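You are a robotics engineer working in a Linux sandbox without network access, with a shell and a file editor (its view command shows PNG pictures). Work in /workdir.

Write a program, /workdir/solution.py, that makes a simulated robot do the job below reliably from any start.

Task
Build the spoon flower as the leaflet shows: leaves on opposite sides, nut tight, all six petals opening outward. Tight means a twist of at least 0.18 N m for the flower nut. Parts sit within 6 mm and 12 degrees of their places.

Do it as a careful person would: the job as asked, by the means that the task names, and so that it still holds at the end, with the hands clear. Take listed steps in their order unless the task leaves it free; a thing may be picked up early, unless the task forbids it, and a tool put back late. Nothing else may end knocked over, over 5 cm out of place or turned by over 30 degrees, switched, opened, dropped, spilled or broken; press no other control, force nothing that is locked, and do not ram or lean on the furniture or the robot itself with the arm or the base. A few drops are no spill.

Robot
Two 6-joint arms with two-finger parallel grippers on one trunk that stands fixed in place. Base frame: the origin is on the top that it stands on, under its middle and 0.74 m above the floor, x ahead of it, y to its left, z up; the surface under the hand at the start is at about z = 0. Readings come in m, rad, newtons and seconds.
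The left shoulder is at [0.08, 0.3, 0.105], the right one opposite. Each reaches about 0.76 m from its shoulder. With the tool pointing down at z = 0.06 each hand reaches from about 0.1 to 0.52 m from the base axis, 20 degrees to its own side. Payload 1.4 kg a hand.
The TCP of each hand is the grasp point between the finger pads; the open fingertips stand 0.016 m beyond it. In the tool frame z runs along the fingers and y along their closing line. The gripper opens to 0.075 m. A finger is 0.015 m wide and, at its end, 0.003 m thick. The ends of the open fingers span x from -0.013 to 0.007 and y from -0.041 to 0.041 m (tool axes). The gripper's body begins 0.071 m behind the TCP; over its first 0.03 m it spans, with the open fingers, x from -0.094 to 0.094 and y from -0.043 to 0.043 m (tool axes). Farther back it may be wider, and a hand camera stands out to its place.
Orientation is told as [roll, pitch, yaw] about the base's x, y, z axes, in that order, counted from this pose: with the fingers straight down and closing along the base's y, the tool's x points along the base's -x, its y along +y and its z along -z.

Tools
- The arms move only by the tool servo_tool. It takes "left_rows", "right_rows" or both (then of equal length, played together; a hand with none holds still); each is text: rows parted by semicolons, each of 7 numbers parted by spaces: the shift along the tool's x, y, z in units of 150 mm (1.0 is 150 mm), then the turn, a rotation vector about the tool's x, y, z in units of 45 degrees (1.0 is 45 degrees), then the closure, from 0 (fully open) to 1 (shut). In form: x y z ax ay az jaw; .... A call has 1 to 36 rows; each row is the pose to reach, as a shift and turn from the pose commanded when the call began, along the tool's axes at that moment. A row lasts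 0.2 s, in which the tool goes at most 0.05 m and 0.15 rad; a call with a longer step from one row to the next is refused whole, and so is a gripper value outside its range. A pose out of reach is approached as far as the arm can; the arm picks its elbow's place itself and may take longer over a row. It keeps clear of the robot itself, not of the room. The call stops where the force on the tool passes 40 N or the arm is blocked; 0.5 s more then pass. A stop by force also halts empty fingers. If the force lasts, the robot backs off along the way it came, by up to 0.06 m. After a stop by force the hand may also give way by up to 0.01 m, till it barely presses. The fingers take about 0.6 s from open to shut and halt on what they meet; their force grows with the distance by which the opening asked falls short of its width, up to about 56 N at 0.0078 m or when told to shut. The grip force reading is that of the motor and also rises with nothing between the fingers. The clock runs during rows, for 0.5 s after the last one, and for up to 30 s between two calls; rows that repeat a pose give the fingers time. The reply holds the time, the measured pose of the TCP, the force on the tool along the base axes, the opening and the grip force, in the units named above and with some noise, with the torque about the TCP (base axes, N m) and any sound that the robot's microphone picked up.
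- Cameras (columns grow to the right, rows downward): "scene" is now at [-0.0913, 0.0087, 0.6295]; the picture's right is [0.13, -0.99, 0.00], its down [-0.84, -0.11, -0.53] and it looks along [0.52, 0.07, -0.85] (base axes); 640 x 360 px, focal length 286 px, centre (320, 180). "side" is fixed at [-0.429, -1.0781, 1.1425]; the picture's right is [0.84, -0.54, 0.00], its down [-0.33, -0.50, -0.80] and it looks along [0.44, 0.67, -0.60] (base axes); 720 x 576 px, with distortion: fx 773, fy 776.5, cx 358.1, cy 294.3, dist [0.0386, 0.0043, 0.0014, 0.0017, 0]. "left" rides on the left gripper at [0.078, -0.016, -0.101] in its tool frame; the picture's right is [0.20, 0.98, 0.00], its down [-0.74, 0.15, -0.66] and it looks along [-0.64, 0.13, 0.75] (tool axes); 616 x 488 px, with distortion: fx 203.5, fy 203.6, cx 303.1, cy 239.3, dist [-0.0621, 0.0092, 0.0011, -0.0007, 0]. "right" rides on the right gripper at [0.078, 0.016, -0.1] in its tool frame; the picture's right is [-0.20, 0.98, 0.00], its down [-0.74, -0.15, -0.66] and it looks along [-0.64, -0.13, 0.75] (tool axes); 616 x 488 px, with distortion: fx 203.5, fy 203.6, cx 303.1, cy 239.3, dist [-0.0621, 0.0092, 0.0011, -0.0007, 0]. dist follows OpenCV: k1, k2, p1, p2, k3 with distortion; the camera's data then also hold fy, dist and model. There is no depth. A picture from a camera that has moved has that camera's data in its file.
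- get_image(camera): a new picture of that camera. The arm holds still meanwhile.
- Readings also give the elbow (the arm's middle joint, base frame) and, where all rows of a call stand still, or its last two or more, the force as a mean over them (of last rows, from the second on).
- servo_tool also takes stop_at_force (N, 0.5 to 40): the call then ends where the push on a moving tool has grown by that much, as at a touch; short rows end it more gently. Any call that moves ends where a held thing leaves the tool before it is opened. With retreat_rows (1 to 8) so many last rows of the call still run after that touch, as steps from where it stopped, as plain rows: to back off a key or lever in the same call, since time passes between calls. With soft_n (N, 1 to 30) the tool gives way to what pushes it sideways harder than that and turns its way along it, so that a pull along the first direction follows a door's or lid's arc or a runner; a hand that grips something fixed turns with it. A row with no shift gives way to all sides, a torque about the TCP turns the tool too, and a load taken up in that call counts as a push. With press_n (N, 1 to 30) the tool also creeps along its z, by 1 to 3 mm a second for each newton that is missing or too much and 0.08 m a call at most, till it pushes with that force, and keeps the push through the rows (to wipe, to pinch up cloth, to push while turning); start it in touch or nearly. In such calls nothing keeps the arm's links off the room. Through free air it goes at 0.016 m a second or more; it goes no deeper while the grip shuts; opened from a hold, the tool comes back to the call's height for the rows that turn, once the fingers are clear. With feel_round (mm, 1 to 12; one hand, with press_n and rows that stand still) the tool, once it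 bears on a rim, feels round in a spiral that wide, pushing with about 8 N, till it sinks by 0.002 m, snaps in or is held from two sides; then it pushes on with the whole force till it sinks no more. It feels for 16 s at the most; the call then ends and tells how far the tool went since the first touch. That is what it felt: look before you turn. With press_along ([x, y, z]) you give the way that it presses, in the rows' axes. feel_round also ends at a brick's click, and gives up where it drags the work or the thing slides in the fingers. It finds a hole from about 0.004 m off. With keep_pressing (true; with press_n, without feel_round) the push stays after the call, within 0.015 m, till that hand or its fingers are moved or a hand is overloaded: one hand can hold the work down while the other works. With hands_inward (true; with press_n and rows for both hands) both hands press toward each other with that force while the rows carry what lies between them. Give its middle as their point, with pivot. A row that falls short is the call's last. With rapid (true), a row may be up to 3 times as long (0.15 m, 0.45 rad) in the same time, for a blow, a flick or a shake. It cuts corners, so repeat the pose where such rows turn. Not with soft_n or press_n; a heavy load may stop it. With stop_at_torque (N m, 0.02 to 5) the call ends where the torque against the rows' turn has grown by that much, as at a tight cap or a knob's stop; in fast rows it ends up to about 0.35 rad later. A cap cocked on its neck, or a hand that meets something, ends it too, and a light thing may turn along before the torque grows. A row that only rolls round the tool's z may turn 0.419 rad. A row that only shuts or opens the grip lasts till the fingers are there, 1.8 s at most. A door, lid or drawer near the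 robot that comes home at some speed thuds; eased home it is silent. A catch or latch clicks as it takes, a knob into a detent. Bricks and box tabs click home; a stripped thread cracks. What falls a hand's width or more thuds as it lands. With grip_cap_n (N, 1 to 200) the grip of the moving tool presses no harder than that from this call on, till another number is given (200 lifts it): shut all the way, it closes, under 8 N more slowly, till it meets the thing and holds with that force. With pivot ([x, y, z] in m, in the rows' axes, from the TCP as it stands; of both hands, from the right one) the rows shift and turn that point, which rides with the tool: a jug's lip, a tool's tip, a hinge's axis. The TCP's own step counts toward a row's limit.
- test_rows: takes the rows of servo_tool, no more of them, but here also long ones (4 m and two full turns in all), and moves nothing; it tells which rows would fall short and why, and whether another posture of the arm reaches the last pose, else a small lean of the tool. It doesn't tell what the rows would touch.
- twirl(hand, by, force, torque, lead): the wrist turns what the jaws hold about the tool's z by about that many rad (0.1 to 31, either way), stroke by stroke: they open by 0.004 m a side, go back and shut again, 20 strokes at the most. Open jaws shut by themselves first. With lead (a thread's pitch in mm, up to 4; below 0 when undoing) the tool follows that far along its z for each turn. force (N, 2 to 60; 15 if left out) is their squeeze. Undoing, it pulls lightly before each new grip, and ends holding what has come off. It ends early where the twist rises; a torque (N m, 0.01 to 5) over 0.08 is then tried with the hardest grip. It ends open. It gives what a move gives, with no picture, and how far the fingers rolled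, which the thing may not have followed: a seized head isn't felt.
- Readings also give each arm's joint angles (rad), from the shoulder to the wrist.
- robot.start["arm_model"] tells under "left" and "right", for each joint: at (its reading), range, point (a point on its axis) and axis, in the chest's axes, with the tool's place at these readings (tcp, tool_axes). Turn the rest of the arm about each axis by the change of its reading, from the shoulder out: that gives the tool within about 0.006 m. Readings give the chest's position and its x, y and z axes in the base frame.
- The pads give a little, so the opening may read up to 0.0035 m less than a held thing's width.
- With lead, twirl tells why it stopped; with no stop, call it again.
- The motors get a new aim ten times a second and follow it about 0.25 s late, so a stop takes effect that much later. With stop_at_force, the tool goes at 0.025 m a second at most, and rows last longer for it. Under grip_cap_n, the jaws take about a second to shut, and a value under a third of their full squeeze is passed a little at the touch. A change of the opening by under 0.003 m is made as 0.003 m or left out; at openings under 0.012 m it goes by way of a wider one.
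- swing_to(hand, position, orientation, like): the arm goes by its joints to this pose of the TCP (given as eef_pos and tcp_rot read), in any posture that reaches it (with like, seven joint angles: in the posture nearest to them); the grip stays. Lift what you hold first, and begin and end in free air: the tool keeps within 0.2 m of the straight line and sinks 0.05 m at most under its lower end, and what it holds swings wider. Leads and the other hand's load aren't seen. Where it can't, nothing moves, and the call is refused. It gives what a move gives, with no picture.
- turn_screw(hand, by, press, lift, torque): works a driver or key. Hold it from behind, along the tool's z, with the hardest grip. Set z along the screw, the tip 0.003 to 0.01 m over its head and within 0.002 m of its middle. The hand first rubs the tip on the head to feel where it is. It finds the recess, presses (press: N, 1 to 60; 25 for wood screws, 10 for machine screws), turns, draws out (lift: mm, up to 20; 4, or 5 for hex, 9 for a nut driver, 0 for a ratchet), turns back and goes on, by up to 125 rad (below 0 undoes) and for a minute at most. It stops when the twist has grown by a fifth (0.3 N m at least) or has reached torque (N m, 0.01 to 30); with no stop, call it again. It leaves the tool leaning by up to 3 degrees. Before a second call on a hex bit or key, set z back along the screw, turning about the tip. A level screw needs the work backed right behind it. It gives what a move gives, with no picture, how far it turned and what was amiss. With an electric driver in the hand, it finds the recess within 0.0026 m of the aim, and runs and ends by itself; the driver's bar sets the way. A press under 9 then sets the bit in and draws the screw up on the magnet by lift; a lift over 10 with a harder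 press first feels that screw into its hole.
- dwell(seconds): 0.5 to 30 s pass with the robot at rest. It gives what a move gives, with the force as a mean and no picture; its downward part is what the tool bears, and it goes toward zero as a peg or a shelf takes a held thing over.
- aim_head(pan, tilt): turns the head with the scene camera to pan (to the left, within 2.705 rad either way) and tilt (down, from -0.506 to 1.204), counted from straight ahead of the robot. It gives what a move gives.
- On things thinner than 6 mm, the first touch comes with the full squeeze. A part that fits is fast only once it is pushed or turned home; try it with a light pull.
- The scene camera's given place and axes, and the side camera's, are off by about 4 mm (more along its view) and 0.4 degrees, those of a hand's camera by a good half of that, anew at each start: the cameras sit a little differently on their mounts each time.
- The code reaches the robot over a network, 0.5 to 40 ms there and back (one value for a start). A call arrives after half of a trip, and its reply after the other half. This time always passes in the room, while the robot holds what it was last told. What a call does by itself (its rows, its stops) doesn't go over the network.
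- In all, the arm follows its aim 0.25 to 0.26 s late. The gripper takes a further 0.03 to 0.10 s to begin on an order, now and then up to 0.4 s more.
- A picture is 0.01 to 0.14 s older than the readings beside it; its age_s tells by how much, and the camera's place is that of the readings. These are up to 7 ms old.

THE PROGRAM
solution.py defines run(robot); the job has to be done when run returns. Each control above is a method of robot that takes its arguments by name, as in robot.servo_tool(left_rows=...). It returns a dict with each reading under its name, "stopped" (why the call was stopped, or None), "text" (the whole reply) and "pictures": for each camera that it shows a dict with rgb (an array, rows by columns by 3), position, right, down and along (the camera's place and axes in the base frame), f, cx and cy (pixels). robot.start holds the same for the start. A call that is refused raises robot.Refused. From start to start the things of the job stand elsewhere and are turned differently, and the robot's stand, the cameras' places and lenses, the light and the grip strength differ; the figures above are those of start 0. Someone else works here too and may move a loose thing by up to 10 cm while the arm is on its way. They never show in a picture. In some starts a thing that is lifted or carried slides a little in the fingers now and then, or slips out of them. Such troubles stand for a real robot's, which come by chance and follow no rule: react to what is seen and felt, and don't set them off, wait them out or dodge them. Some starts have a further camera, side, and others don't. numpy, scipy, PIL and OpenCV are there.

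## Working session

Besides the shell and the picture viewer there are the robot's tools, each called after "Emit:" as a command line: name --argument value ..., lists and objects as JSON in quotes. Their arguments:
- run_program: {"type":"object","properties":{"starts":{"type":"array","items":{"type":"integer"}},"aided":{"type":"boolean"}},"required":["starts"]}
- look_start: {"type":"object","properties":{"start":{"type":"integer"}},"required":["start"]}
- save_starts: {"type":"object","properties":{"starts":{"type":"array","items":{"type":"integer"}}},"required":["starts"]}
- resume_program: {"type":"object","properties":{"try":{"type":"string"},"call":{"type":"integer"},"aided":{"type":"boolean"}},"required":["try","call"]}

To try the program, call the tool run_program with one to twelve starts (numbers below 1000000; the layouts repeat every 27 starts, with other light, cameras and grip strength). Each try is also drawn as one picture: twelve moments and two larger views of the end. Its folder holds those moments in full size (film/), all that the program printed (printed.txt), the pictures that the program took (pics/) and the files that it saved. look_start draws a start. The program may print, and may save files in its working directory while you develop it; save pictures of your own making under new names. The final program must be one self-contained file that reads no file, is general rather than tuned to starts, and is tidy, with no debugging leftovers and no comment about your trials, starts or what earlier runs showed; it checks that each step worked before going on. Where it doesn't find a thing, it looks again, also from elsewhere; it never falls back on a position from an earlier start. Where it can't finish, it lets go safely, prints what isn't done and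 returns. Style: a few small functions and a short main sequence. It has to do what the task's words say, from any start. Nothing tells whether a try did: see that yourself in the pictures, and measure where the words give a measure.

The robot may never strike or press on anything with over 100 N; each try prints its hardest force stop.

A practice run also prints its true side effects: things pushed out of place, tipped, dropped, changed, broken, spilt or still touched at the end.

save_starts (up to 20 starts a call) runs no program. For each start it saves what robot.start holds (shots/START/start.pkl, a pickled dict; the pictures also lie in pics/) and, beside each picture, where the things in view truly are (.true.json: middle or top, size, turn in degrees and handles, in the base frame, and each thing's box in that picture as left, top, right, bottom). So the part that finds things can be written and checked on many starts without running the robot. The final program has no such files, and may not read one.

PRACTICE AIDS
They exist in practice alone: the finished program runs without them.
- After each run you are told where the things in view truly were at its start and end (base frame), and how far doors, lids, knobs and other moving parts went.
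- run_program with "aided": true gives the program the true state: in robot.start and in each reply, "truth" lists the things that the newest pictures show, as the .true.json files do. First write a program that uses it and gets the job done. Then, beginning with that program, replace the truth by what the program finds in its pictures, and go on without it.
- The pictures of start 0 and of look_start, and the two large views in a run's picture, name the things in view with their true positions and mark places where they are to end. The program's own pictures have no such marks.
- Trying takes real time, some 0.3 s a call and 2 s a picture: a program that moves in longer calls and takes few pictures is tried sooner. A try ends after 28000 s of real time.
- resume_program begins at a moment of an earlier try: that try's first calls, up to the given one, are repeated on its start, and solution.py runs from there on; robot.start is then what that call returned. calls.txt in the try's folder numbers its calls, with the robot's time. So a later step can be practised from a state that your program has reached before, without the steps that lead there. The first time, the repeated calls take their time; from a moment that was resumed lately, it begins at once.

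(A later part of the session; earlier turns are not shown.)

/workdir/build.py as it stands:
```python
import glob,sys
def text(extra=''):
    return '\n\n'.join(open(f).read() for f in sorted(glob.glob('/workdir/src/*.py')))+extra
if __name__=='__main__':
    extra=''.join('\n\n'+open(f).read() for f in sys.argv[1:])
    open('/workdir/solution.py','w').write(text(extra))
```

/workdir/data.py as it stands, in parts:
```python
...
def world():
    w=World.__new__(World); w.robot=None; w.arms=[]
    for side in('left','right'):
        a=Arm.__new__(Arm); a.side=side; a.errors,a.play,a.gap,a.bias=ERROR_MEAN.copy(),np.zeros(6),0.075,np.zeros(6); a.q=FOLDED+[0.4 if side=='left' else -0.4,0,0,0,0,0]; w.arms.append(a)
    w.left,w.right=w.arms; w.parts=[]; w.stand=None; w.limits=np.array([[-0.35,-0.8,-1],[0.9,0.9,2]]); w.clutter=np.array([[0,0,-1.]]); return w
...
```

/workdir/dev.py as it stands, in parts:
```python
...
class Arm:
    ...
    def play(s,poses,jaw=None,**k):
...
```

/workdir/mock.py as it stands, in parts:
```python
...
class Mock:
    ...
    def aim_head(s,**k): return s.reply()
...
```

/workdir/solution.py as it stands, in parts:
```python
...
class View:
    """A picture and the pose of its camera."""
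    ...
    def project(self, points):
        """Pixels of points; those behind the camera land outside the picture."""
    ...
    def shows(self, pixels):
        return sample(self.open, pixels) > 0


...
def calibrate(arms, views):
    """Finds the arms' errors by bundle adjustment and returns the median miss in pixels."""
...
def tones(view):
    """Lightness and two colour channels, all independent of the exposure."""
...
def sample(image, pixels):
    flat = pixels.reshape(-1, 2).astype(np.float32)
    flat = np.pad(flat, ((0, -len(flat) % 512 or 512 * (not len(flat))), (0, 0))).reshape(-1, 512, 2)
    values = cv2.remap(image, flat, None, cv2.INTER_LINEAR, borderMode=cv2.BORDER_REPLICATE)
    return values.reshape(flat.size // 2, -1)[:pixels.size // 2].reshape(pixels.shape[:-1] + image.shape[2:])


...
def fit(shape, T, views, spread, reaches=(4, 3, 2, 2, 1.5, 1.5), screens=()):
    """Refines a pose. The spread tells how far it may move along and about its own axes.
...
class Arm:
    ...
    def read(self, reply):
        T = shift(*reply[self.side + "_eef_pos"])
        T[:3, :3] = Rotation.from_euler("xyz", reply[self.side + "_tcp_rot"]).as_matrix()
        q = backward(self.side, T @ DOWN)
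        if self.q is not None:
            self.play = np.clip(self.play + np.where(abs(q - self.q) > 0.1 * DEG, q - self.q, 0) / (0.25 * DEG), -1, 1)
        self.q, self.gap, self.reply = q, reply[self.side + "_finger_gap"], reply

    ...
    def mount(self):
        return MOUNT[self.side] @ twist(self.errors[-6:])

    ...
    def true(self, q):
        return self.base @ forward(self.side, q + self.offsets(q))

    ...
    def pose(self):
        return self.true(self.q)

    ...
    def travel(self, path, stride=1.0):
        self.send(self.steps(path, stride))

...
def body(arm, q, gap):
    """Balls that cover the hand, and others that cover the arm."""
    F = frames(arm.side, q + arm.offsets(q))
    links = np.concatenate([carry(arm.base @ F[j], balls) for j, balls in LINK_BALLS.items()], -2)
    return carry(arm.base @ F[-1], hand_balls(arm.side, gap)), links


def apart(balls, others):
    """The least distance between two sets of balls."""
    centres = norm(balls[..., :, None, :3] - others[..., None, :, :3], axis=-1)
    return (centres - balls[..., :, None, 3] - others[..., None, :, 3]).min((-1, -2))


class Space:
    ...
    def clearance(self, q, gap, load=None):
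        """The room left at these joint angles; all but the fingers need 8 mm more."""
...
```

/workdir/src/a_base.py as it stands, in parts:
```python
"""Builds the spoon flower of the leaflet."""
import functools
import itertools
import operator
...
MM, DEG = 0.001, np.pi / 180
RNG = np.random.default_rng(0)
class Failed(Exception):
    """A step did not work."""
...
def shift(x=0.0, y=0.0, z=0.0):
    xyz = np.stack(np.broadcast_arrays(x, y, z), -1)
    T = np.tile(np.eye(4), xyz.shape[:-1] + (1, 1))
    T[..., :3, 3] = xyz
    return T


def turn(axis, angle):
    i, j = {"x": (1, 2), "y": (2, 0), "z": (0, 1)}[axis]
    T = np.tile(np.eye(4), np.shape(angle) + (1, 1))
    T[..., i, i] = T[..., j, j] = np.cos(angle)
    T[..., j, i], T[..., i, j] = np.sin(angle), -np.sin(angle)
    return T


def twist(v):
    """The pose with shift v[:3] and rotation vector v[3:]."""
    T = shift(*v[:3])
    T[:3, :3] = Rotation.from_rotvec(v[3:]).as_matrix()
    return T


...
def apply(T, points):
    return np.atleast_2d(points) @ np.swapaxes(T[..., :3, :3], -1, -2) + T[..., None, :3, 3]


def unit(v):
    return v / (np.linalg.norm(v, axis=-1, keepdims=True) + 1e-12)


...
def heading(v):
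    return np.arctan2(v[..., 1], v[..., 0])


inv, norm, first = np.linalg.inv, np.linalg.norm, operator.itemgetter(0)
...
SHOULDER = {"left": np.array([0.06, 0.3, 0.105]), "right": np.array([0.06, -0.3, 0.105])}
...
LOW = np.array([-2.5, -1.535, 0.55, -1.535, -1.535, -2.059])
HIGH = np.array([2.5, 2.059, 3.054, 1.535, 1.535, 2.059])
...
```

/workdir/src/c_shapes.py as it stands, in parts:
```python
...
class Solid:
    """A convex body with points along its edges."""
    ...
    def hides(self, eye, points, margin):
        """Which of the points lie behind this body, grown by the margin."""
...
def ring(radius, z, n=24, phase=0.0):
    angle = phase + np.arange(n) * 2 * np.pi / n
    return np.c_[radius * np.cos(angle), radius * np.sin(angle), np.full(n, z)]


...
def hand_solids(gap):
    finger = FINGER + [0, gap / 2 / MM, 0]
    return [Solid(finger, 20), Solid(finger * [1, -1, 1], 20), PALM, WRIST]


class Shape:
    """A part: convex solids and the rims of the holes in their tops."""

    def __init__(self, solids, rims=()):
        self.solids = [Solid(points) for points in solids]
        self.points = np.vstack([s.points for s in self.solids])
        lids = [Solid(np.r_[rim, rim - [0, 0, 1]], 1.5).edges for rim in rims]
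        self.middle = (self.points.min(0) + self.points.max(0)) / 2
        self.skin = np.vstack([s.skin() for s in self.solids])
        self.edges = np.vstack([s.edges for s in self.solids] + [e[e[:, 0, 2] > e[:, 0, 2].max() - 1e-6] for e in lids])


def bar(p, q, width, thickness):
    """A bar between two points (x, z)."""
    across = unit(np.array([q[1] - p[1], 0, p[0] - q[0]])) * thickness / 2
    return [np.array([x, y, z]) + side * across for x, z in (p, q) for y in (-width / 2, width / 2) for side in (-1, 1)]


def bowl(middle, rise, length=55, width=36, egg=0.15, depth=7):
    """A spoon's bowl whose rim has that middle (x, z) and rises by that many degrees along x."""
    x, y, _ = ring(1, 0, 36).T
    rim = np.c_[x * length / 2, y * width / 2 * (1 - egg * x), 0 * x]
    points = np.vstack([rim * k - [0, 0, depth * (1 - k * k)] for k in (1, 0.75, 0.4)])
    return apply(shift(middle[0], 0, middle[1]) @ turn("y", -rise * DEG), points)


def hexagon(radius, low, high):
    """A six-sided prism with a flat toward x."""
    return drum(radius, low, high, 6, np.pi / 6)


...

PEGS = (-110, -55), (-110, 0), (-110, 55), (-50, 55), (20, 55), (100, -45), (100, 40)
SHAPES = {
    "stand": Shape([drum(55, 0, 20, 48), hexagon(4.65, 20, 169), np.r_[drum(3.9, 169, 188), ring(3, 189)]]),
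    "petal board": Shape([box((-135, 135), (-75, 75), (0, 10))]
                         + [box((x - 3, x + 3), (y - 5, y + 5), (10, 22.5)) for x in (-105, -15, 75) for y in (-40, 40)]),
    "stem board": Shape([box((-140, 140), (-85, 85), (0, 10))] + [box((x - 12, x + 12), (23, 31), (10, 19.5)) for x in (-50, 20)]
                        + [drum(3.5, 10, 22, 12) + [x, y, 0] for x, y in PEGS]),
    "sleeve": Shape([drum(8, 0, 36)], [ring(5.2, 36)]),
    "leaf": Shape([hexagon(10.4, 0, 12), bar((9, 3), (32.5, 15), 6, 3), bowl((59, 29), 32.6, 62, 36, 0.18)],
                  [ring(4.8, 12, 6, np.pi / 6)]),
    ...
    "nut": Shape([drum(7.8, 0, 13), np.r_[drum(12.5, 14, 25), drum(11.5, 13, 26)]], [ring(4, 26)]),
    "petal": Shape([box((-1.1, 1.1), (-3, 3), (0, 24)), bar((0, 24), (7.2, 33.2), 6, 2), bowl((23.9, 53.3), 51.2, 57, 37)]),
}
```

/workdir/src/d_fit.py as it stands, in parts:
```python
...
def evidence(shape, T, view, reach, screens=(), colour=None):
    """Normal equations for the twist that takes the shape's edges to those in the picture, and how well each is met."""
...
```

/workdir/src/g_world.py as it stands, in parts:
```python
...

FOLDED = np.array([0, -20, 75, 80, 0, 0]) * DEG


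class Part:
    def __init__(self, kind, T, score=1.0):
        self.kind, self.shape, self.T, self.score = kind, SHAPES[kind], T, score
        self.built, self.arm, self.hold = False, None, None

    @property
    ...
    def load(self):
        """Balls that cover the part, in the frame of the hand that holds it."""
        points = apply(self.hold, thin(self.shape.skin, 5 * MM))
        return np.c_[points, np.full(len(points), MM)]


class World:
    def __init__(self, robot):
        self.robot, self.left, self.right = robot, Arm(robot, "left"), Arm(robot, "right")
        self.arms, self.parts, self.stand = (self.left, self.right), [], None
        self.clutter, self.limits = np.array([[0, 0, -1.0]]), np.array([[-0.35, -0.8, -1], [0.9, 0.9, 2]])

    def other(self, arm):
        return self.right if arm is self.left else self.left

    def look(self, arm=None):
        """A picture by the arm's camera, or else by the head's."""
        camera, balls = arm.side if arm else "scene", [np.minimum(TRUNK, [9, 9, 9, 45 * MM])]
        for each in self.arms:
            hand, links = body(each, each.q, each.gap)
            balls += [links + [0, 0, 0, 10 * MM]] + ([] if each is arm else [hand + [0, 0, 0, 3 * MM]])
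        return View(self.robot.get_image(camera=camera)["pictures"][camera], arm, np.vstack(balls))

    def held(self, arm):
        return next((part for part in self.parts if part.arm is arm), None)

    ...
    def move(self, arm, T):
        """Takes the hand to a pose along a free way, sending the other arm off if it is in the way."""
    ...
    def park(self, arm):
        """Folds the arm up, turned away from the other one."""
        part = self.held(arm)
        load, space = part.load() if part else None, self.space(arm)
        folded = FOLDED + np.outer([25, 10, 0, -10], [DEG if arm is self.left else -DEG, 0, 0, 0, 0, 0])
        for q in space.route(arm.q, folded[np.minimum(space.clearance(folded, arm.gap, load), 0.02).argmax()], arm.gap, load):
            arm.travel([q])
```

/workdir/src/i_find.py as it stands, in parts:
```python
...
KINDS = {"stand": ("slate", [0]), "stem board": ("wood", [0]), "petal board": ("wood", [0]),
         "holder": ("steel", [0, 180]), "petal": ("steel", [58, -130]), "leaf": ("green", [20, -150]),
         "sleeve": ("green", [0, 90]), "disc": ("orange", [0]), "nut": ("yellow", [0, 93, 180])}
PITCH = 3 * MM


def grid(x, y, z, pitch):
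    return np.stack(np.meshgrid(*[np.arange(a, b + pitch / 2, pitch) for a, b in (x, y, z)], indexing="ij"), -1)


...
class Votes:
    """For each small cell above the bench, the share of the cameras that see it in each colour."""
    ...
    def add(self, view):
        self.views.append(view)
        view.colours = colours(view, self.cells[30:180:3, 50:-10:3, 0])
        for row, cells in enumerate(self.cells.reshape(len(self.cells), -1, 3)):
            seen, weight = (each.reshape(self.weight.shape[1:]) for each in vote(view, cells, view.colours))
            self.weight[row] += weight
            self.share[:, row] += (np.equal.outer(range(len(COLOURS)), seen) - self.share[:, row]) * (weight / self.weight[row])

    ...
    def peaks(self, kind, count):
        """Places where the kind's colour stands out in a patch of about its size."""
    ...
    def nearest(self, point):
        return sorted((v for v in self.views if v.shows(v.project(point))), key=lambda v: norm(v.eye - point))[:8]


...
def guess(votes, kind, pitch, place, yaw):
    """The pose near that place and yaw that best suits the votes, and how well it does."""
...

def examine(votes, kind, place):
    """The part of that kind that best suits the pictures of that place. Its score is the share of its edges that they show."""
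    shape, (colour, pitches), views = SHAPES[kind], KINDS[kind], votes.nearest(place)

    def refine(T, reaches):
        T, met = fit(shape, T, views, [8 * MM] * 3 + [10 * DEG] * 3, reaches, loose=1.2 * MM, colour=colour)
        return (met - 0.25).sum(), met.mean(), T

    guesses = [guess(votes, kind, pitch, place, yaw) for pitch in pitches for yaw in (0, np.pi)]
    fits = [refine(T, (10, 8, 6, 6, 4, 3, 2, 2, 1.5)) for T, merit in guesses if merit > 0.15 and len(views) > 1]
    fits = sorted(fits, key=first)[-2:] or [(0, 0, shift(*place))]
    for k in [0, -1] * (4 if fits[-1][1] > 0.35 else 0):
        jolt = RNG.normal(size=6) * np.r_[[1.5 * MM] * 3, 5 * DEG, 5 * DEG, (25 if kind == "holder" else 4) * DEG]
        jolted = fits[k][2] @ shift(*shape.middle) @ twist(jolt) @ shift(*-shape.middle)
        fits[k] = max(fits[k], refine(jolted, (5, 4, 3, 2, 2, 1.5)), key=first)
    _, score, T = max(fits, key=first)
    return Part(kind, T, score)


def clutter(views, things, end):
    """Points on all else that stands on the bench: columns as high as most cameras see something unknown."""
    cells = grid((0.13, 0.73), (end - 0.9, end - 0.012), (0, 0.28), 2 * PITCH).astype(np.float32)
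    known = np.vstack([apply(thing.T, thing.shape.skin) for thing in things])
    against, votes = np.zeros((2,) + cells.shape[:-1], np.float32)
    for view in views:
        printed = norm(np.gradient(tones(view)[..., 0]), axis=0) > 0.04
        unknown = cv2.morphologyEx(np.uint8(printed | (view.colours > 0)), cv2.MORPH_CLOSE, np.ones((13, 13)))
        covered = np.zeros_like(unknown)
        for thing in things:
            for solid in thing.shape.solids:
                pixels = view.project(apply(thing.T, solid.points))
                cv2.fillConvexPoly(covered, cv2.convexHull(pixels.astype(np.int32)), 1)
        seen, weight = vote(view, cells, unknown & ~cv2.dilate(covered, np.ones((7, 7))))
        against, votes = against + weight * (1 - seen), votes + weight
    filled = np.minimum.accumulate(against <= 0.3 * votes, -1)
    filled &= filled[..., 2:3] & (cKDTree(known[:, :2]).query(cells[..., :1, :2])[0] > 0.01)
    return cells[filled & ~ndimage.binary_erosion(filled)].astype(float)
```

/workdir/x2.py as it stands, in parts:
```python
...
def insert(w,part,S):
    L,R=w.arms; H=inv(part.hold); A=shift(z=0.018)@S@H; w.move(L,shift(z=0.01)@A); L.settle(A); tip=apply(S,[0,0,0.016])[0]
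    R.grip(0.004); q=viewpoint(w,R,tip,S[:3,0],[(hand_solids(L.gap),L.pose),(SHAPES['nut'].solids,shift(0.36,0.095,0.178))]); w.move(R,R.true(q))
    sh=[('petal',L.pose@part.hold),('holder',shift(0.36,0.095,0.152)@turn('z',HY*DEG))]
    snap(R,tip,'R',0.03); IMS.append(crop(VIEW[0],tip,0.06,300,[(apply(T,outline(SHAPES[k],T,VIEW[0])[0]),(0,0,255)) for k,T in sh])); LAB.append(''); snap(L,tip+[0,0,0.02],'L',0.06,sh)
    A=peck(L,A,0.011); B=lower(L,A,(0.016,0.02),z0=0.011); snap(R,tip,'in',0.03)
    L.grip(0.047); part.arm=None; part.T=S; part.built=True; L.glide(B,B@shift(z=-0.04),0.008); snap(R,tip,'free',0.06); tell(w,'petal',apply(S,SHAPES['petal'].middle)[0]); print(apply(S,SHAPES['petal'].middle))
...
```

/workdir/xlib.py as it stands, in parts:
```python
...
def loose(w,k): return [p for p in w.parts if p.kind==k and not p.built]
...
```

View /workdir/v/a.png

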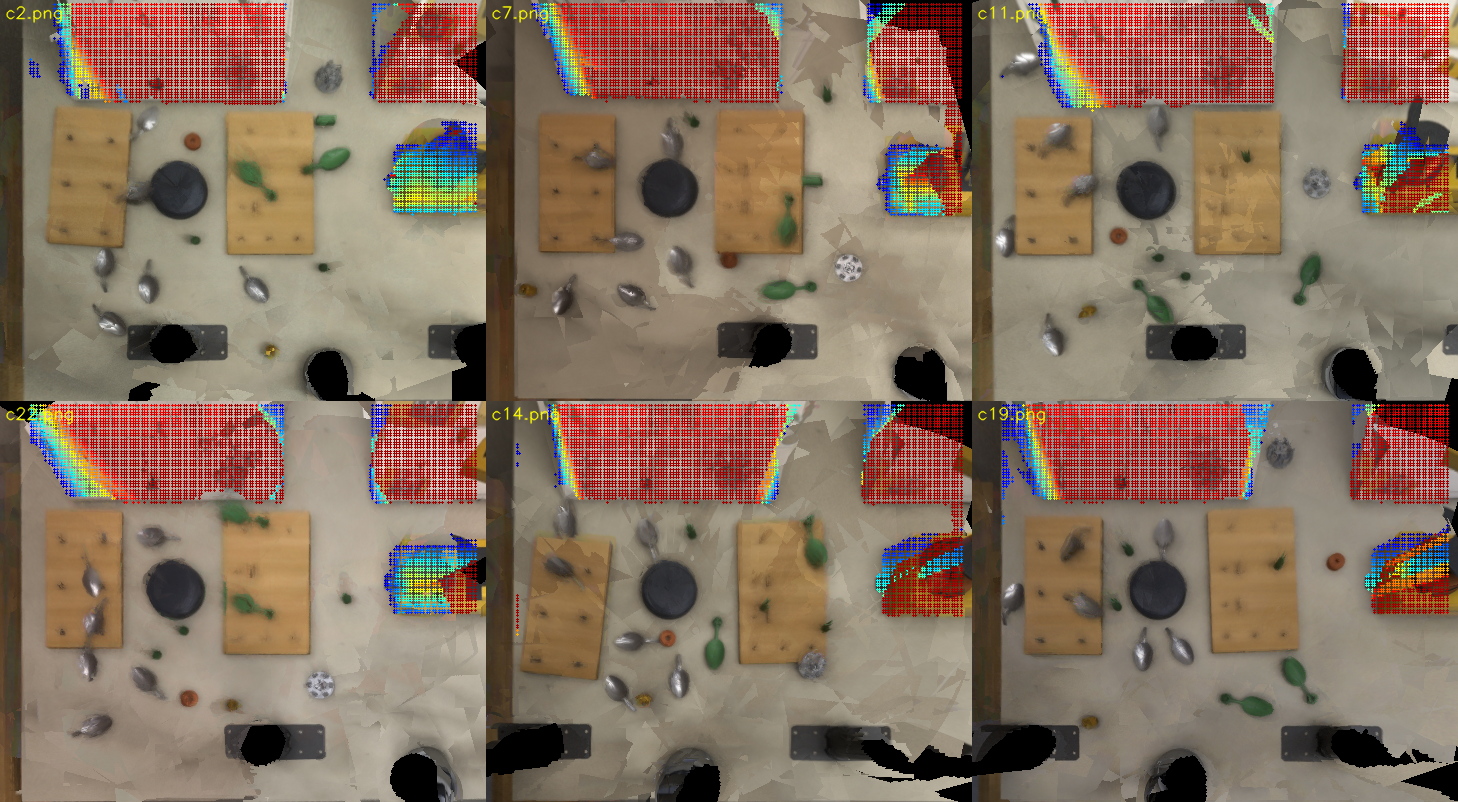

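```bash
cd /workdir; python3 - <<'E'
f='src/c_shapes.py'; s=open(f).read()
a=s.index("class Shape:"); b=s.index("def bar(")
s=s[:a]+'''class Shape:
    """A thing: convex solids and the rims of the holes in their tops."""

    def __init__(self, solids, rims=()):
        self.solids, self.rims = [Solid(points) for points in solids], list(rims)
        self.points = np.vstack([s.points for s in self.solids])
        lids = [Solid(np.r_[rim, rim - [0, 0, 1]], 1.5).edges for rim in rims]
        self.middle = (self.points.min(0) + self.points.max(0)) / 2
        self.skin = np.vstack([s.skin() for s in self.solids])
        self.edges = np.vstack([s.edges for s in self.solids] + [e[e[:, 0, 2] > e[:, 0, 2].max() - 1e-6] for e in lids])

    def near(self, point, radius):
        """The same with only the edges around that point."""
        piece = copy.copy(self)
        piece.edges = self.edges[norm(self.edges[:, 0] - point, axis=1) < radius]
        return piece


'''+s[b:]
a=s.index("def bowl("); b=s.index("def hexagon(")
s=s[:a]+'''def bowl(frame, length, width, egg):
    """A spoon's bowl with its rim in the frame's x-y plane."""
    x, y, _ = ring(1, 0, 36).T
    rim = np.c_[x * length / 2, y * width / 2 * (1 - egg * x), 0 * x]
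    return apply(frame, np.vstack([rim * k - [0, 0, 7 * (1 - k * k)] for k in (1, 0.75, 0.4)]) * MM) / MM


'''+s[b:]
s=s.replace("bowl((59, 29), 32.6, 62, 36, 0.18)",'bowl(BOWLS["leaf"], 62, 36, 0.18)').replace("bowl((23.9, 53.3), 51.2, 57, 37)",'bowl(BOWLS["petal"], 57, 37, 0.15)')
s=s.replace("PEGS = (",'BOWLS = {"leaf": shift(0.059, 0, 0.029) @ turn("y", -32.6 * DEG), "petal": shift(0.0239, 0, 0.0533) @ turn("y", -51.2 * DEG)}\nPEGS = (')
open(f,'w').write(s)
f='src/a_base.py'; s=open(f).read(); s=s.replace("import functools\n","import copy\nimport functools\n"); open(f,'w').write(s)
f='src/i_find.py'; s=open(f).read()
s=s.replace('''PITCH = 3 * MM
''','''# Turns that leave a part's outline much the same.
TWINS = {kind: [frame @ turn(axis, np.pi) @ inv(frame) for axis in "xyz"] for kind, frame in BOWLS.items()}
TWINS["holder"] = turn("z", np.array([15, 30, 45]) * DEG)
PITCH = 3 * MM
''',1)
a=s.index("def examine("); b=s.index("def clutter(")
s=s[:a]+'''def examine(votes, kind, place, earlier=()):
    """The part of that kind that best suits the pictures of that place. Its score is the share of its edges that they show."""
    shape, (colour, pitches), views = SHAPES[kind], KINDS[kind], votes.nearest(place)

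    def best_of(poses, reaches=(5, 4, 3, 2, 2, 1.5)):
        fits = [fit(shape, T, views, [8 * MM] * 3 + [10 * DEG] * 3, reaches, loose=1.2 * MM, colour=colour) for T in poses]
        return max(fits, key=lambda each: (each[1] - 0.25).sum())

    guesses = [guess(votes, kind, pitch, place, yaw) for pitch in pitches for yaw in (0, np.pi)]
    guesses = [T for T, merit in guesses if merit > 0.15]
    if len(views) < 2 or not guesses:
        return Part(kind, shift(*place), 0)
    T, met = best_of(guesses, (10, 8, 6, 6, 4, 3, 2, 2, 1.5))
    for _ in range(2 if met.mean() > 0.25 else 0):
        T, met = best_of([T, *earlier] + [T @ twin for twin in TWINS.get(kind, ())])
        jolts = RNG.normal(size=(3, 6)) * np.repeat([1.5 * MM, 5 * DEG], 3)
        T, met = best_of([T] + [T @ shift(*shape.middle) @ twist(jolt) @ shift(*-shape.middle) for jolt in jolts])
    return Part(kind, T, met.mean())


'''+s[b:]
s=s.replace("(end - 0.9, end - 0.012)","(end - 0.9, end - 0.04)")
open(f,'w').write(s)
E
cat > src/j_survey.py <<'E'
# ---------------------------------------------------------------- looking over the bench

def bench_end(view):
    """The y of the bench's left end."""
    cells = grid((-0.05, 0.5), (-0.2, 1.1), (0, 0), 4 * MM)[:, :, 0]
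    pixels = view.project(cells)
    tone, shown = sample(tones(view), pixels), view.shows(pixels)
    usual = np.median(tone[shown & (abs(cells) < 0.2).all(-1)], 0)
    bare = shown & (abs(tone - usual) < [0.55, 0.1, 0.15]).all(-1)
    label = cv2.connectedComponents(bare.astype(np.uint8))[1]
    bare &= np.bincount(label.ravel())[label] > 400
    return cells[0, np.flatnonzero(bare.sum(0) > 8)[-1], 1]


def wake(world):
    """Lifts both hands, finds the bench's end and takes all that stands on the bench to be tall."""
    for arm in world.arms:
        arm.travel([FOLDED + [arm.q[0], 0, 0, 0, 0, 0]])
    world.robot.aim_head(pan=0.4, tilt=1.05)
    world.end = bench_end(world.look())
    world.limits[1, 1] = world.end + 0.045
    world.clutter = np.vstack([grid((0.26, 0.54), (-0.8, 1), (0.195, 0.195), 0.01).reshape(-1, 3),
                               grid((0.54, 0.8), (-0.8, 1), (0.2, 0.28), 0.01).reshape(-1, 3)])


def postures(arm, targets, count):
    """Random joint angles that are turned toward the targets, and the poses of the hand and of its camera."""
    q = RNG.uniform(LOW + 0.12, HIGH - 0.12, (count, 6))
    q[:, 0] = heading(targets[RNG.integers(len(targets), size=count)] - SHOULDER[arm.side]) + RNG.normal(0, 0.3, count)
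    hand = arm.true(q)
    return q, hand, hand @ arm.mount()


def in_sight(arm, cameras, targets, margin):
    """Which targets lie in the picture of each camera pose, by that margin beside the arm's own hand."""
    P = apply(inv(cameras), targets)
    shown = (abs(P[..., :2]) + 2 * margin < [1.3, 1.05] * P[..., 2:]).all(-1)
    for solid in hand_solids(arm.gap):
        shown[shown] = ~solid.hides(arm.mount()[:3, 3], apply(arm.mount(), P[shown]), margin)
    return shown


def lookouts(world, arm, targets, count, covered):
    """Hand poses that show the targets from near by, above all those that are little covered so far."""
    q, hand, camera = postures(arm, targets, 150000)
    eye = camera[:, :3, 3]
    good = np.flatnonzero((camera[:, 2, 2] < -0.55) & (abs(eye[:, 2] - 0.27) < 0.09) & (hand[:, 2, 3] > 0.16)
                          & (abs(eye - targets.mean(0))[:, :2] < [0.35, 0.55]).all(1))[:2500]
    good = good[world.space(arm).clearance(q[good], arm.gap) > 15 * MM]
    q, hand, eye = q[good], hand[good], eye[good, None]
    worth = in_sight(arm, camera[good], targets, 5 * MM) * eye[..., 2] / np.maximum(norm(targets - eye, axis=-1), 0.28) ** 5
    chosen = []
    for _ in range(count):
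        best = np.log(20 + covered + worth).sum(1).argmax()
        chosen.append(best)
        covered += worth[best]
        worth[norm(eye - eye[best], axis=(1, 2)) < 0.08] *= 0.2
    return hand[sorted(chosen, key=lambda i: q[i, 5])]


def tour(world):
    """Pictures of the work place by both hands' cameras."""
    targets = grid((0.02, 0.62), (world.end - 0.76, world.end), (0, 0), 0.05).reshape(-1, 3)
    views, covered = [], np.zeros(len(targets))
    for arm, count in (world.right, 10), (world.left, 14):
        world.park(world.other(arm))
        for T in lookouts(world, arm, targets, count, covered):
            world.move(arm, T)
            views.append(world.look(arm))
    return views


def viewpoint(world, arm, point, eyes, rises, size, alone=False):
    """The hand pose from which the camera adds most to what these eyes tell of a thing of that size at the point.
    It looks down at a slope between the rises. Returns the doubt that is left and the pose."""
    def told(eye):
        ray = unit(point - eye)
        return (np.eye(3) - ray[:, :, None] * ray[:, None]) / np.maximum(norm(point - eye, axis=1), 0.1 + size)[:, None, None] ** 2

    q, hand, camera = postures(arm, point[None], 100000)
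    eye, space = camera[:, :3, 3], world.space(arm, alone=alone)
    rise = unit(eye - point)[:, 2]
    good = np.flatnonzero((rise > rises[0]) & (rise < rises[1]) & (norm(eye - point, axis=1) > 0.08 + size))
    good = good[in_sight(arm, camera[good], point, size / 2)[:, 0]]
    doubt = np.full(len(q), np.inf)
    doubt[good] = np.trace(inv(told(np.reshape(eyes, (-1, 3))).sum(0) + told(eye[good]) + 5 * np.eye(3)), axis1=1, axis2=2)
    for some in np.array_split(good[np.argsort(doubt[good])], 1 + len(good) // 100):
        some = some[space.clearance(q[some], arm.gap) > 10 * MM]
        rays = point + unit(eye[some] - point)[:, None] * np.arange(size, 0.09, 2 * MM)[:, None]
        for i in some[space.tree.query(rays)[0].min(1) > 3 * MM]:
            sight = np.c_[np.linspace(point, eye[i], 40)[4:], np.zeros(36)]
            if alone or apart(sight, np.vstack(body(world.other(arm), world.other(arm).q, world.other(arm).gap))) > 3 * MM:
                return doubt[i], hand[i]
    return np.inf, None


def look_closer(world, point, count, rises, size):
    """Near pictures of a point from different sides."""
    views = []
    for _ in range(count):
        eyes = [view.eye for view in views]
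        doubt, T, arm = min(((*viewpoint(world, arm, point, eyes, rises, size, True), arm) for arm in world.arms), key=first)
        with contextlib.suppress(Failed):
            if T is not None:
                world.move(arm, T)
                views.append(world.look(arm))
    return views


def find_fixtures(world, views):
    """Finds the stand and the boards, and by them the errors of the arms."""
    votes, things = Votes(views, world.end), []
    for kind in FIXTURES:
        places = [p for p in votes.peaks(kind, 8) if all(norm((p - thing.middle)[:2]) > 0.1 for thing in things)]
        T, merit = max((guess(votes, kind, 0, p, 0) for p in places), key=lambda each: each[1], default=(None, 0))
        if merit < 0.15:
            raise Failed(f"the {kind} is not in sight")
        things.append(Part(kind, T))
    calibrate(world.arms, views, things, (50, 40, 30, 24, 18, 12, 8, 6, 4, 3, 2, 2))
    for board in things[1:]:
        ways = [board.T, board.T @ turn("z", np.pi)]
        board.T = max(ways, key=lambda T: sum(evidence(board.shape, T, view, 2)[2].sum() for view in views))
    return things


def find_parts(world, votes, kind, count):
    """Adds the parts of a kind to the world; doubtful ones are looked at again from near by."""
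    def is_new(part):
        alike = [apply(p.T, p.shape.skin) for p in world.parts if p.kind == "stand" or KINDS[p.kind][0] == KINDS[kind][0]]
        skin = apply(part.T, part.shape.skin)
        return (cKDTree(np.vstack(alike)).query(skin)[0] < 4 * MM).mean() < 0.35 and -6 * MM < skin[:, 2].min() < 0.03

    for part in sorted((examine(votes, kind, place) for place in votes.peaks(kind, 2 * count + 6)), key=lambda p: -p.score):
        if len(world.loose(kind)) < count and part.score > 0.3 and is_new(part):
            if part.score < 0.66:
                for view in look_closer(world, part.middle, 2, (0.55, 1), 0.04):
                    votes.add(view)
                part = examine(votes, kind, part.middle, [part.T])
            if part.score > 0.4 and is_new(part):
                world.parts.append(part)


def orient_stand(world, views):
    """Finds how the stand is turned, by the flats of its stem and by what is on it."""
    stand = world.stand
    upper = stand.shape.near([0, 0, 0.15], 0.1)
    turns = np.arange(-30, 30, 3) * DEG
    fits = [fit(upper, stand.T @ turn("z", yaw), views, [MM] * 3 + [1e-5] * 3, (3, 2, 1.5))[1] for yaw in turns]
    merit = ndimage.gaussian_filter1d([(met - 0.25).sum() for met in fits], 1, mode="wrap")
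    stand.T = stand.T @ turn("z", turns[merit.argmax()])


def survey(world):
    """Looks over the bench and finds the stand, the loose parts and all that is in the way."""
    views = tour(world)
    things = find_fixtures(world, views)
    world.stand.T = shift(*things[0].T[:3, 3]) @ turn("z", heading(world.stand.T[:3, 0]))
    world.parts = [world.stand] + things[1:]
    votes = Votes(views, world.end)
    world.clutter = clutter(views, world.parts, world.end)
    for kind in "holder", "petal", "leaf", "sleeve", "disc", "nut":
        if world.missing(kind):
            find_parts(world, votes, kind, world.missing(kind))
    near = look_closer(world, apply(world.stand.T, [0, 0, 0.15])[0], 4, (0.1, 0.6), 0.012 + 0.02 * (len(world.built) > 6))
    calibrate(world.arms, votes.views + near, world.parts, (4, 3, 2, 2, 1.5, 1.5))
    orient_stand(world, near)
    world.clutter = clutter(views, world.parts, world.end)
E
python3 - <<'E'
f='/workdir/src/a_base.py'; s=open(f).read(); s=s.replace("import copy\n","import contextlib\nimport copy\n"); open(f,'w').write(s)
f='/workdir/src/g_world.py'; s=open(f).read()
s=s.replace('''FOLDED = np.array([0, -20, 75, 80, 0, 0]) * DEG
''','''FOLDED = np.array([0, -20, 75, 80, 0, 0]) * DEG
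FIXTURES = "stand", "stem board", "petal board"
STEPS = ["sleeve", "leaf", "sleeve", "leaf", "sleeve", "holder", "disc", "nut"] + ["petal"] * 6
''')
s=s.replace('''        self.built, self.arm, self.hold = False, None, None
''','''        self.arm, self.hold = None, None
        self.spread = np.array([0.03, 0.03, 1e-4, 1e-4, 1e-4, 0.2] if kind in FIXTURES else [5 * MM] * 3 + [0.1] * 3)
''')
s=s.replace('''        self.arms, self.parts, self.stand = (self.left, self.right), [], None
''','''        self.arms, self.parts, self.built, self.end = (self.left, self.right), [], [], None
        self.stand = Part("stand", turn("z", -np.pi / 2))       # its x is the way that the first leaf points
''')
s=s.replace('''    def held(self, arm):''','''    def loose(self, kind):
        return [part for part in self.parts if part.kind == kind]

    def missing(self, kind):
        return STEPS[len(self.built):].count(kind)

    def held(self, arm):''')
open(f,'w').write(s)
E
cat > dev2.py <<'E'
"""dev harness, appended to the program for aided runs"""
import sys,pickle,os,time; sys.path.insert(0,'/workdir')
np.set_printoptions(precision=2,suppress=True,linewidth=200)
NAME={'stem sleeve':'sleeve','spoon leaf':'leaf','petal holder':'holder','centre disc':'disc','flower nut':'nut','spoon petal':'petal','flower stand':'stand','stem parts board':'stem board','petal board':'petal board'}
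REC=[];TRUTH={};T0=time.time();LOG=open('log.txt','w',buffering=1); NCALL=[0]
def log(*a): print(f'{time.time()-T0:5.0f} c{NCALL[0]} v{len(REC)}',*a,file=LOG)
class Spy:
    def __init__(s,r): s.r=r
    def __getattr__(s,k):
        f=getattr(s.r,k)
        if not callable(f) or k=='Refused': return f
        def g(**a):
            NCALL[0]+=1; r=f(**a)
            if k=='get_image': s.truth=r.get('truth',[]); TRUTH.update({(t['name'],tuple(t['centre'])):t for t in s.truth})
            return r
        return g
_init=View.__init__
def _hook(s,p,a,b):
    _init(s,p,a,b); s.n=len(REC); REC.append(1)
    pickle.dump((dict(p,rgb=cv2.imencode('.png',p['rgb'])[1]),a and (a.side,a.play.copy(),a.gap),b,a and a.errors),open(f'view{s.n}.pkl','wb'))
View.__init__=_hook
def after(name,f):
    g=globals()[name]
    def h(*a,**k):
        t=time.time(); r=g(*a,**k); f(r,time.time()-t,*a,**k); return r
    globals()[name]=h
def state(w): return dict(errors=[a.errors for a in w.arms],end=w.end,clutter=w.clutter,parts=[(p.kind,p.T,p.score,p.arm and p.arm.side,p.hold) for p in w.parts],built=w.built,truth=list(TRUTH.values()),views=len(REC),q=[a.q for a in w.arms],jaw=[a.jaw for a in w.arms],bias=[a.bias for a in w.arms],call=NCALL[0])
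def report(w):
    tr=lambda p:min([t for t in TRUTH.values() if NAME.get(t['name'])==p.kind],key=lambda t:norm(p.middle-t['centre']),default=dict(centre=[0,0,0],yaw=0,tilt=0))
    off=np.mean([(p.middle-tr(p)['centre'])*[1,1,0] for p in w.parts[:3]],0); out=[]
    for p in w.parts[3:]:
        t=tr(p); out.append(f"{p.kind[:2]}{p.score*100:.0f}/{norm(p.middle-off-t['centre'])/MM:.0f}/{np.arccos(p.T[2,2].clip(-1,1))/DEG-t['tilt']:.0f}")
    return f"yaw {heading(w.stand.T[:3,0])/DEG:.0f} "+' '.join(out)
after('look_closer',lambda r,t,w,p,*a:log('closer',p,[(v.n,v.arm.side[0],round(norm(v.eye-p),2)) for v in r],round(t)))
after('find_fixtures',lambda r,t,*a:log('fixtures',round(t)))
after('find_parts',lambda r,t,w,v,k,n:log('found',k,[round(p.score,2) for p in w.loose(k)],round(t)))
def _surveyed(r,t,w): log('survey',report(w)); pickle.dump(state(w),open(f'survey{len(w.built)}.pkl','wb'))
after('survey',_surveyed)
E
cat > x1.py <<'E'
def run(robot):
    w=World(Spy(robot)); wake(w); survey(w); print(report(w),round(time.time()-T0),len(REC))
E
python3 build.py dev2.py x1.py; (OMP_NUM_THREADS=1 python3 t24.py 11 > /tmp/o1 2>&1 &  OMP_NUM_THREADS=1 python3 t24.py 22 >/tmp/o2 2>&1; wait; cat /tmp/o1 /tmp/o2)
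cat > mock3.py <<'E'
"""dry run of survey with recorded tour views"""
import sys,runpy,os,time; sys.path.insert(0,'/workdir')
from mock import Mock
import pickle,glob,cv2
s=int(sys.argv[1]); m=Mock(s); G=runpy.run_path('/workdir/solution.py'); G=G['run'].__globals__
rec,truth,end=pickle.load(open(sorted(glob.glob(f'/workdir/runs/*_start{s}/survey.pkl'))[-1],'rb'))
def tour(w):
    V=[]; w.park(w.left); w.park(w.right)
    for p,a,b in rec[1:]:
        arm=getattr(w,a[0]); arm.play,arm.gap=a[1:]; V.append(G['View'](dict(p,rgb=cv2.imdecode(p['rgb'],1)),arm,b))
    return V
G['tour']=tour; G['bench_end']=lambda v:end; m.truth=truth; G['run'](m)
E
mkdir -p /tmp/m; cd /tmp/m; OMP_NUM_THREADS=1 python3 /workdir/mock3.py 22; cat log.txt
```

```text
== start 11
   holder 0.55[1,1] 0.41[507,12];   petal 0.68[2,2] 0.67[1,7] 0.65[2,4] 0.52[6,3] 0.51[3,10] 0.45[7,22] 0.40[423,76];   leaf 0.78[1,1] 0.68[1,2] 0.24[68,113];   sleeve 0.71[1,1] 0.71[2,0] 0.63[1,0] 0.00[140,0];   disc 0.67[1,5] 0.13[310,1];   nut 0.84[2,2] 0.35[644,72];
 8.27860951423645 55.41297221183777 1.7702875137329102 28598
== start 22
   holder 0.57[1,2] 0.38[459,18];   petal 0.78[2,178] 0.65[3,4] 0.62[3,1] 0.62[2,1] 0.56[3,1] 0.55[4,11] 0.39[486,164];   leaf 0.65[2,1] 0.62[3,1] 0.23[30,69];   sleeve 0.75[3,0] 0.71[2,0] 0.59[3,1] 0.26[117,12];   disc 0.69[3,2] 0.00[343,0];   nut 0.67[5,1] 0.35[388,78];
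 7.566778182983398 53.830241680145264 2.043011426925659 25355
yaw -69 ho44/3/2 pe78/2/-0 pe48/2/1 pe41/2/0 nu46/3/0 167 61
   14 c8 v25 fixtures 13
   41 c13 v27 closer [0.17 0.21 0.01] [(25, 'l', np.float64(0.13)), (26, 'l', np.float64(0.14))] 2
   44 c13 v27 found holder [np.float64(0.44)] 21
   63 c19 v29 closer [0.31 0.65 0.01] [(27, 'l', np.float64(0.13)), (28, 'l', np.float64(0.15))] 3
   67 c26 v31 closer [0.18 0.55 0.  ] [(29, 'l', np.float64(0.12)), (30, 'l', np.float64(0.14))] 2
   72 c34 v33 closer [0.22 0.67 0.01] [(31, 'l', np.float64(0.12)), (32, 'l', np.float64(0.15))] 3
   76 c41 v35 closer [0.09 0.67 0.  ] [(33, 'l', np.float64(0.12)), (34, 'l', np.float64(0.14))] 2
   86 c48 v37 closer [0.55 0.06 0.01] [(35, 'l', np.float64(0.14)), (36, 'r', np.float64(0.32))] 8
   93 c57 v39 closer [-0.05 -0.05  0.01] [(37, 'r', np.float64(0.13)), (38, 'r', np.float64(0.17))] 4
  104 c64 v41 closer [0.56 0.33 0.02] [(39, 'l', np.float64(0.16)), (40, 'l', np.float64(0.21))] 11
  105 c64 v41 found petal [np.float64(0.78), np.float64(0.48), np.float64(0.41)] 61
  116 c71 v43 closer [0.5  0.36 0.02] [(41, 'l', np.float64(0.13)), (42, 'l', np.float64(0.12))] 5
  120 c76 v45 closer [0.32 0.35 0.03] [(43, 'l', np.float64(0.12)), (44, 'l', np.float64(0.12))] 4
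  126 c81 v47 closer [0.33 0.35 0.02] [(45, 'l', np.float64(0.13)), (46, 'l', np.float64(0.14))] 4
  127 c81 v47 found leaf [] 22
  134 c87 v49 closer [0.28 0.48 0.02] [(47, 'l', np.float64(0.12)), (48, 'l', np.float64(0.12))] 3
  138 c94 v51 closer [0.34 0.16 0.02] [(49, 'l', np.float64(0.12)), (50, 'l', np.float64(0.14))] 3
  141 c100 v53 closer [0.23 0.54 0.02] [(51, 'l', np.float64(0.12)), (52, 'l', np.float64(0.16))] 3
  142 c100 v53 found sleeve [] 15
  145 c106 v55 closer [0.15 0.48 0.01] [(53, 'l', np.float64(0.12)), (54, 'l', np.float64(0.12))] 2
  146 c106 v55 found disc [] 4
  150 c112 v57 closer [0.13 0.39 0.01] [(55, 'l', np.float64(0.14)), (56, 'l', np.float64(0.13))] 2
  152 c112 v57 found nut [np.float64(0.46)] 6
  160 c125 v61 closer [0.36 0.5  0.15] [(57, 'l', np.float64(0.09)), (58, 'l', np.float64(0.1)), (59, 'l', np.float64(0.11)), (60, 'l', np.float64(0.11))] 8
  167 c125 v61 survey yaw -69 ho44/3/2 pe78/2/-0 pe48/2/1 pe41/2/0 nu46/3/0
numpy/_core/fromnumeric.py:3860: RuntimeWarning: Mean of empty slice.
  return _methods._mean(a, axis=axis, dtype=dtype,
numpy/_core/_methods.py:136: RuntimeWarning: invalid value encountered in divide
  ret = um.true_divide(
/workdir/solution.py:904: RuntimeWarning: Mean of empty slice.
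  usual = tone[np.argsort((abs(tone - usual) / [0.5, 0.1, 0.15]).max(1))[:int(len(tone) * share) + 1]].mean(0)
```

```bash
cd /workdir; python3 - <<'E'
f='src/i_find.py'; s=open(f).read()
s=s.replace("def examine(votes, kind, place, earlier=()):","def examine(votes, kind, place, earlier=(), rounds=1):").replace("range(2 if met.mean() > 0.25 else 0)","range(rounds if met.mean() > 0.28 else 0)")
open(f,'w').write(s)
f='src/j_survey.py'; s=open(f).read()
s=s.replace("part.middle, [part.T])","part.middle, [part.T], 2)")
open(f,'w').write(s)
E
sed -i 's/round(norm(v.eye-p),2))/round(float(norm(v.eye-p)),2))/; s/\[round(p.score,2) for p in w.loose(k)\]/np.array([p.score for p in w.loose(k)])/' dev2.py
python3 build.py dev2.py x1.py; env | grep -i thread; (for i in $(seq 40); do sleep 15; ps -eo pcpu,rss,args --sort=-rss | head -5 | cut -c1-110; free -m | sed -n 2p; echo; done > /tmp/ps.txt 2>&1 &)
```

```text
(no output)
```

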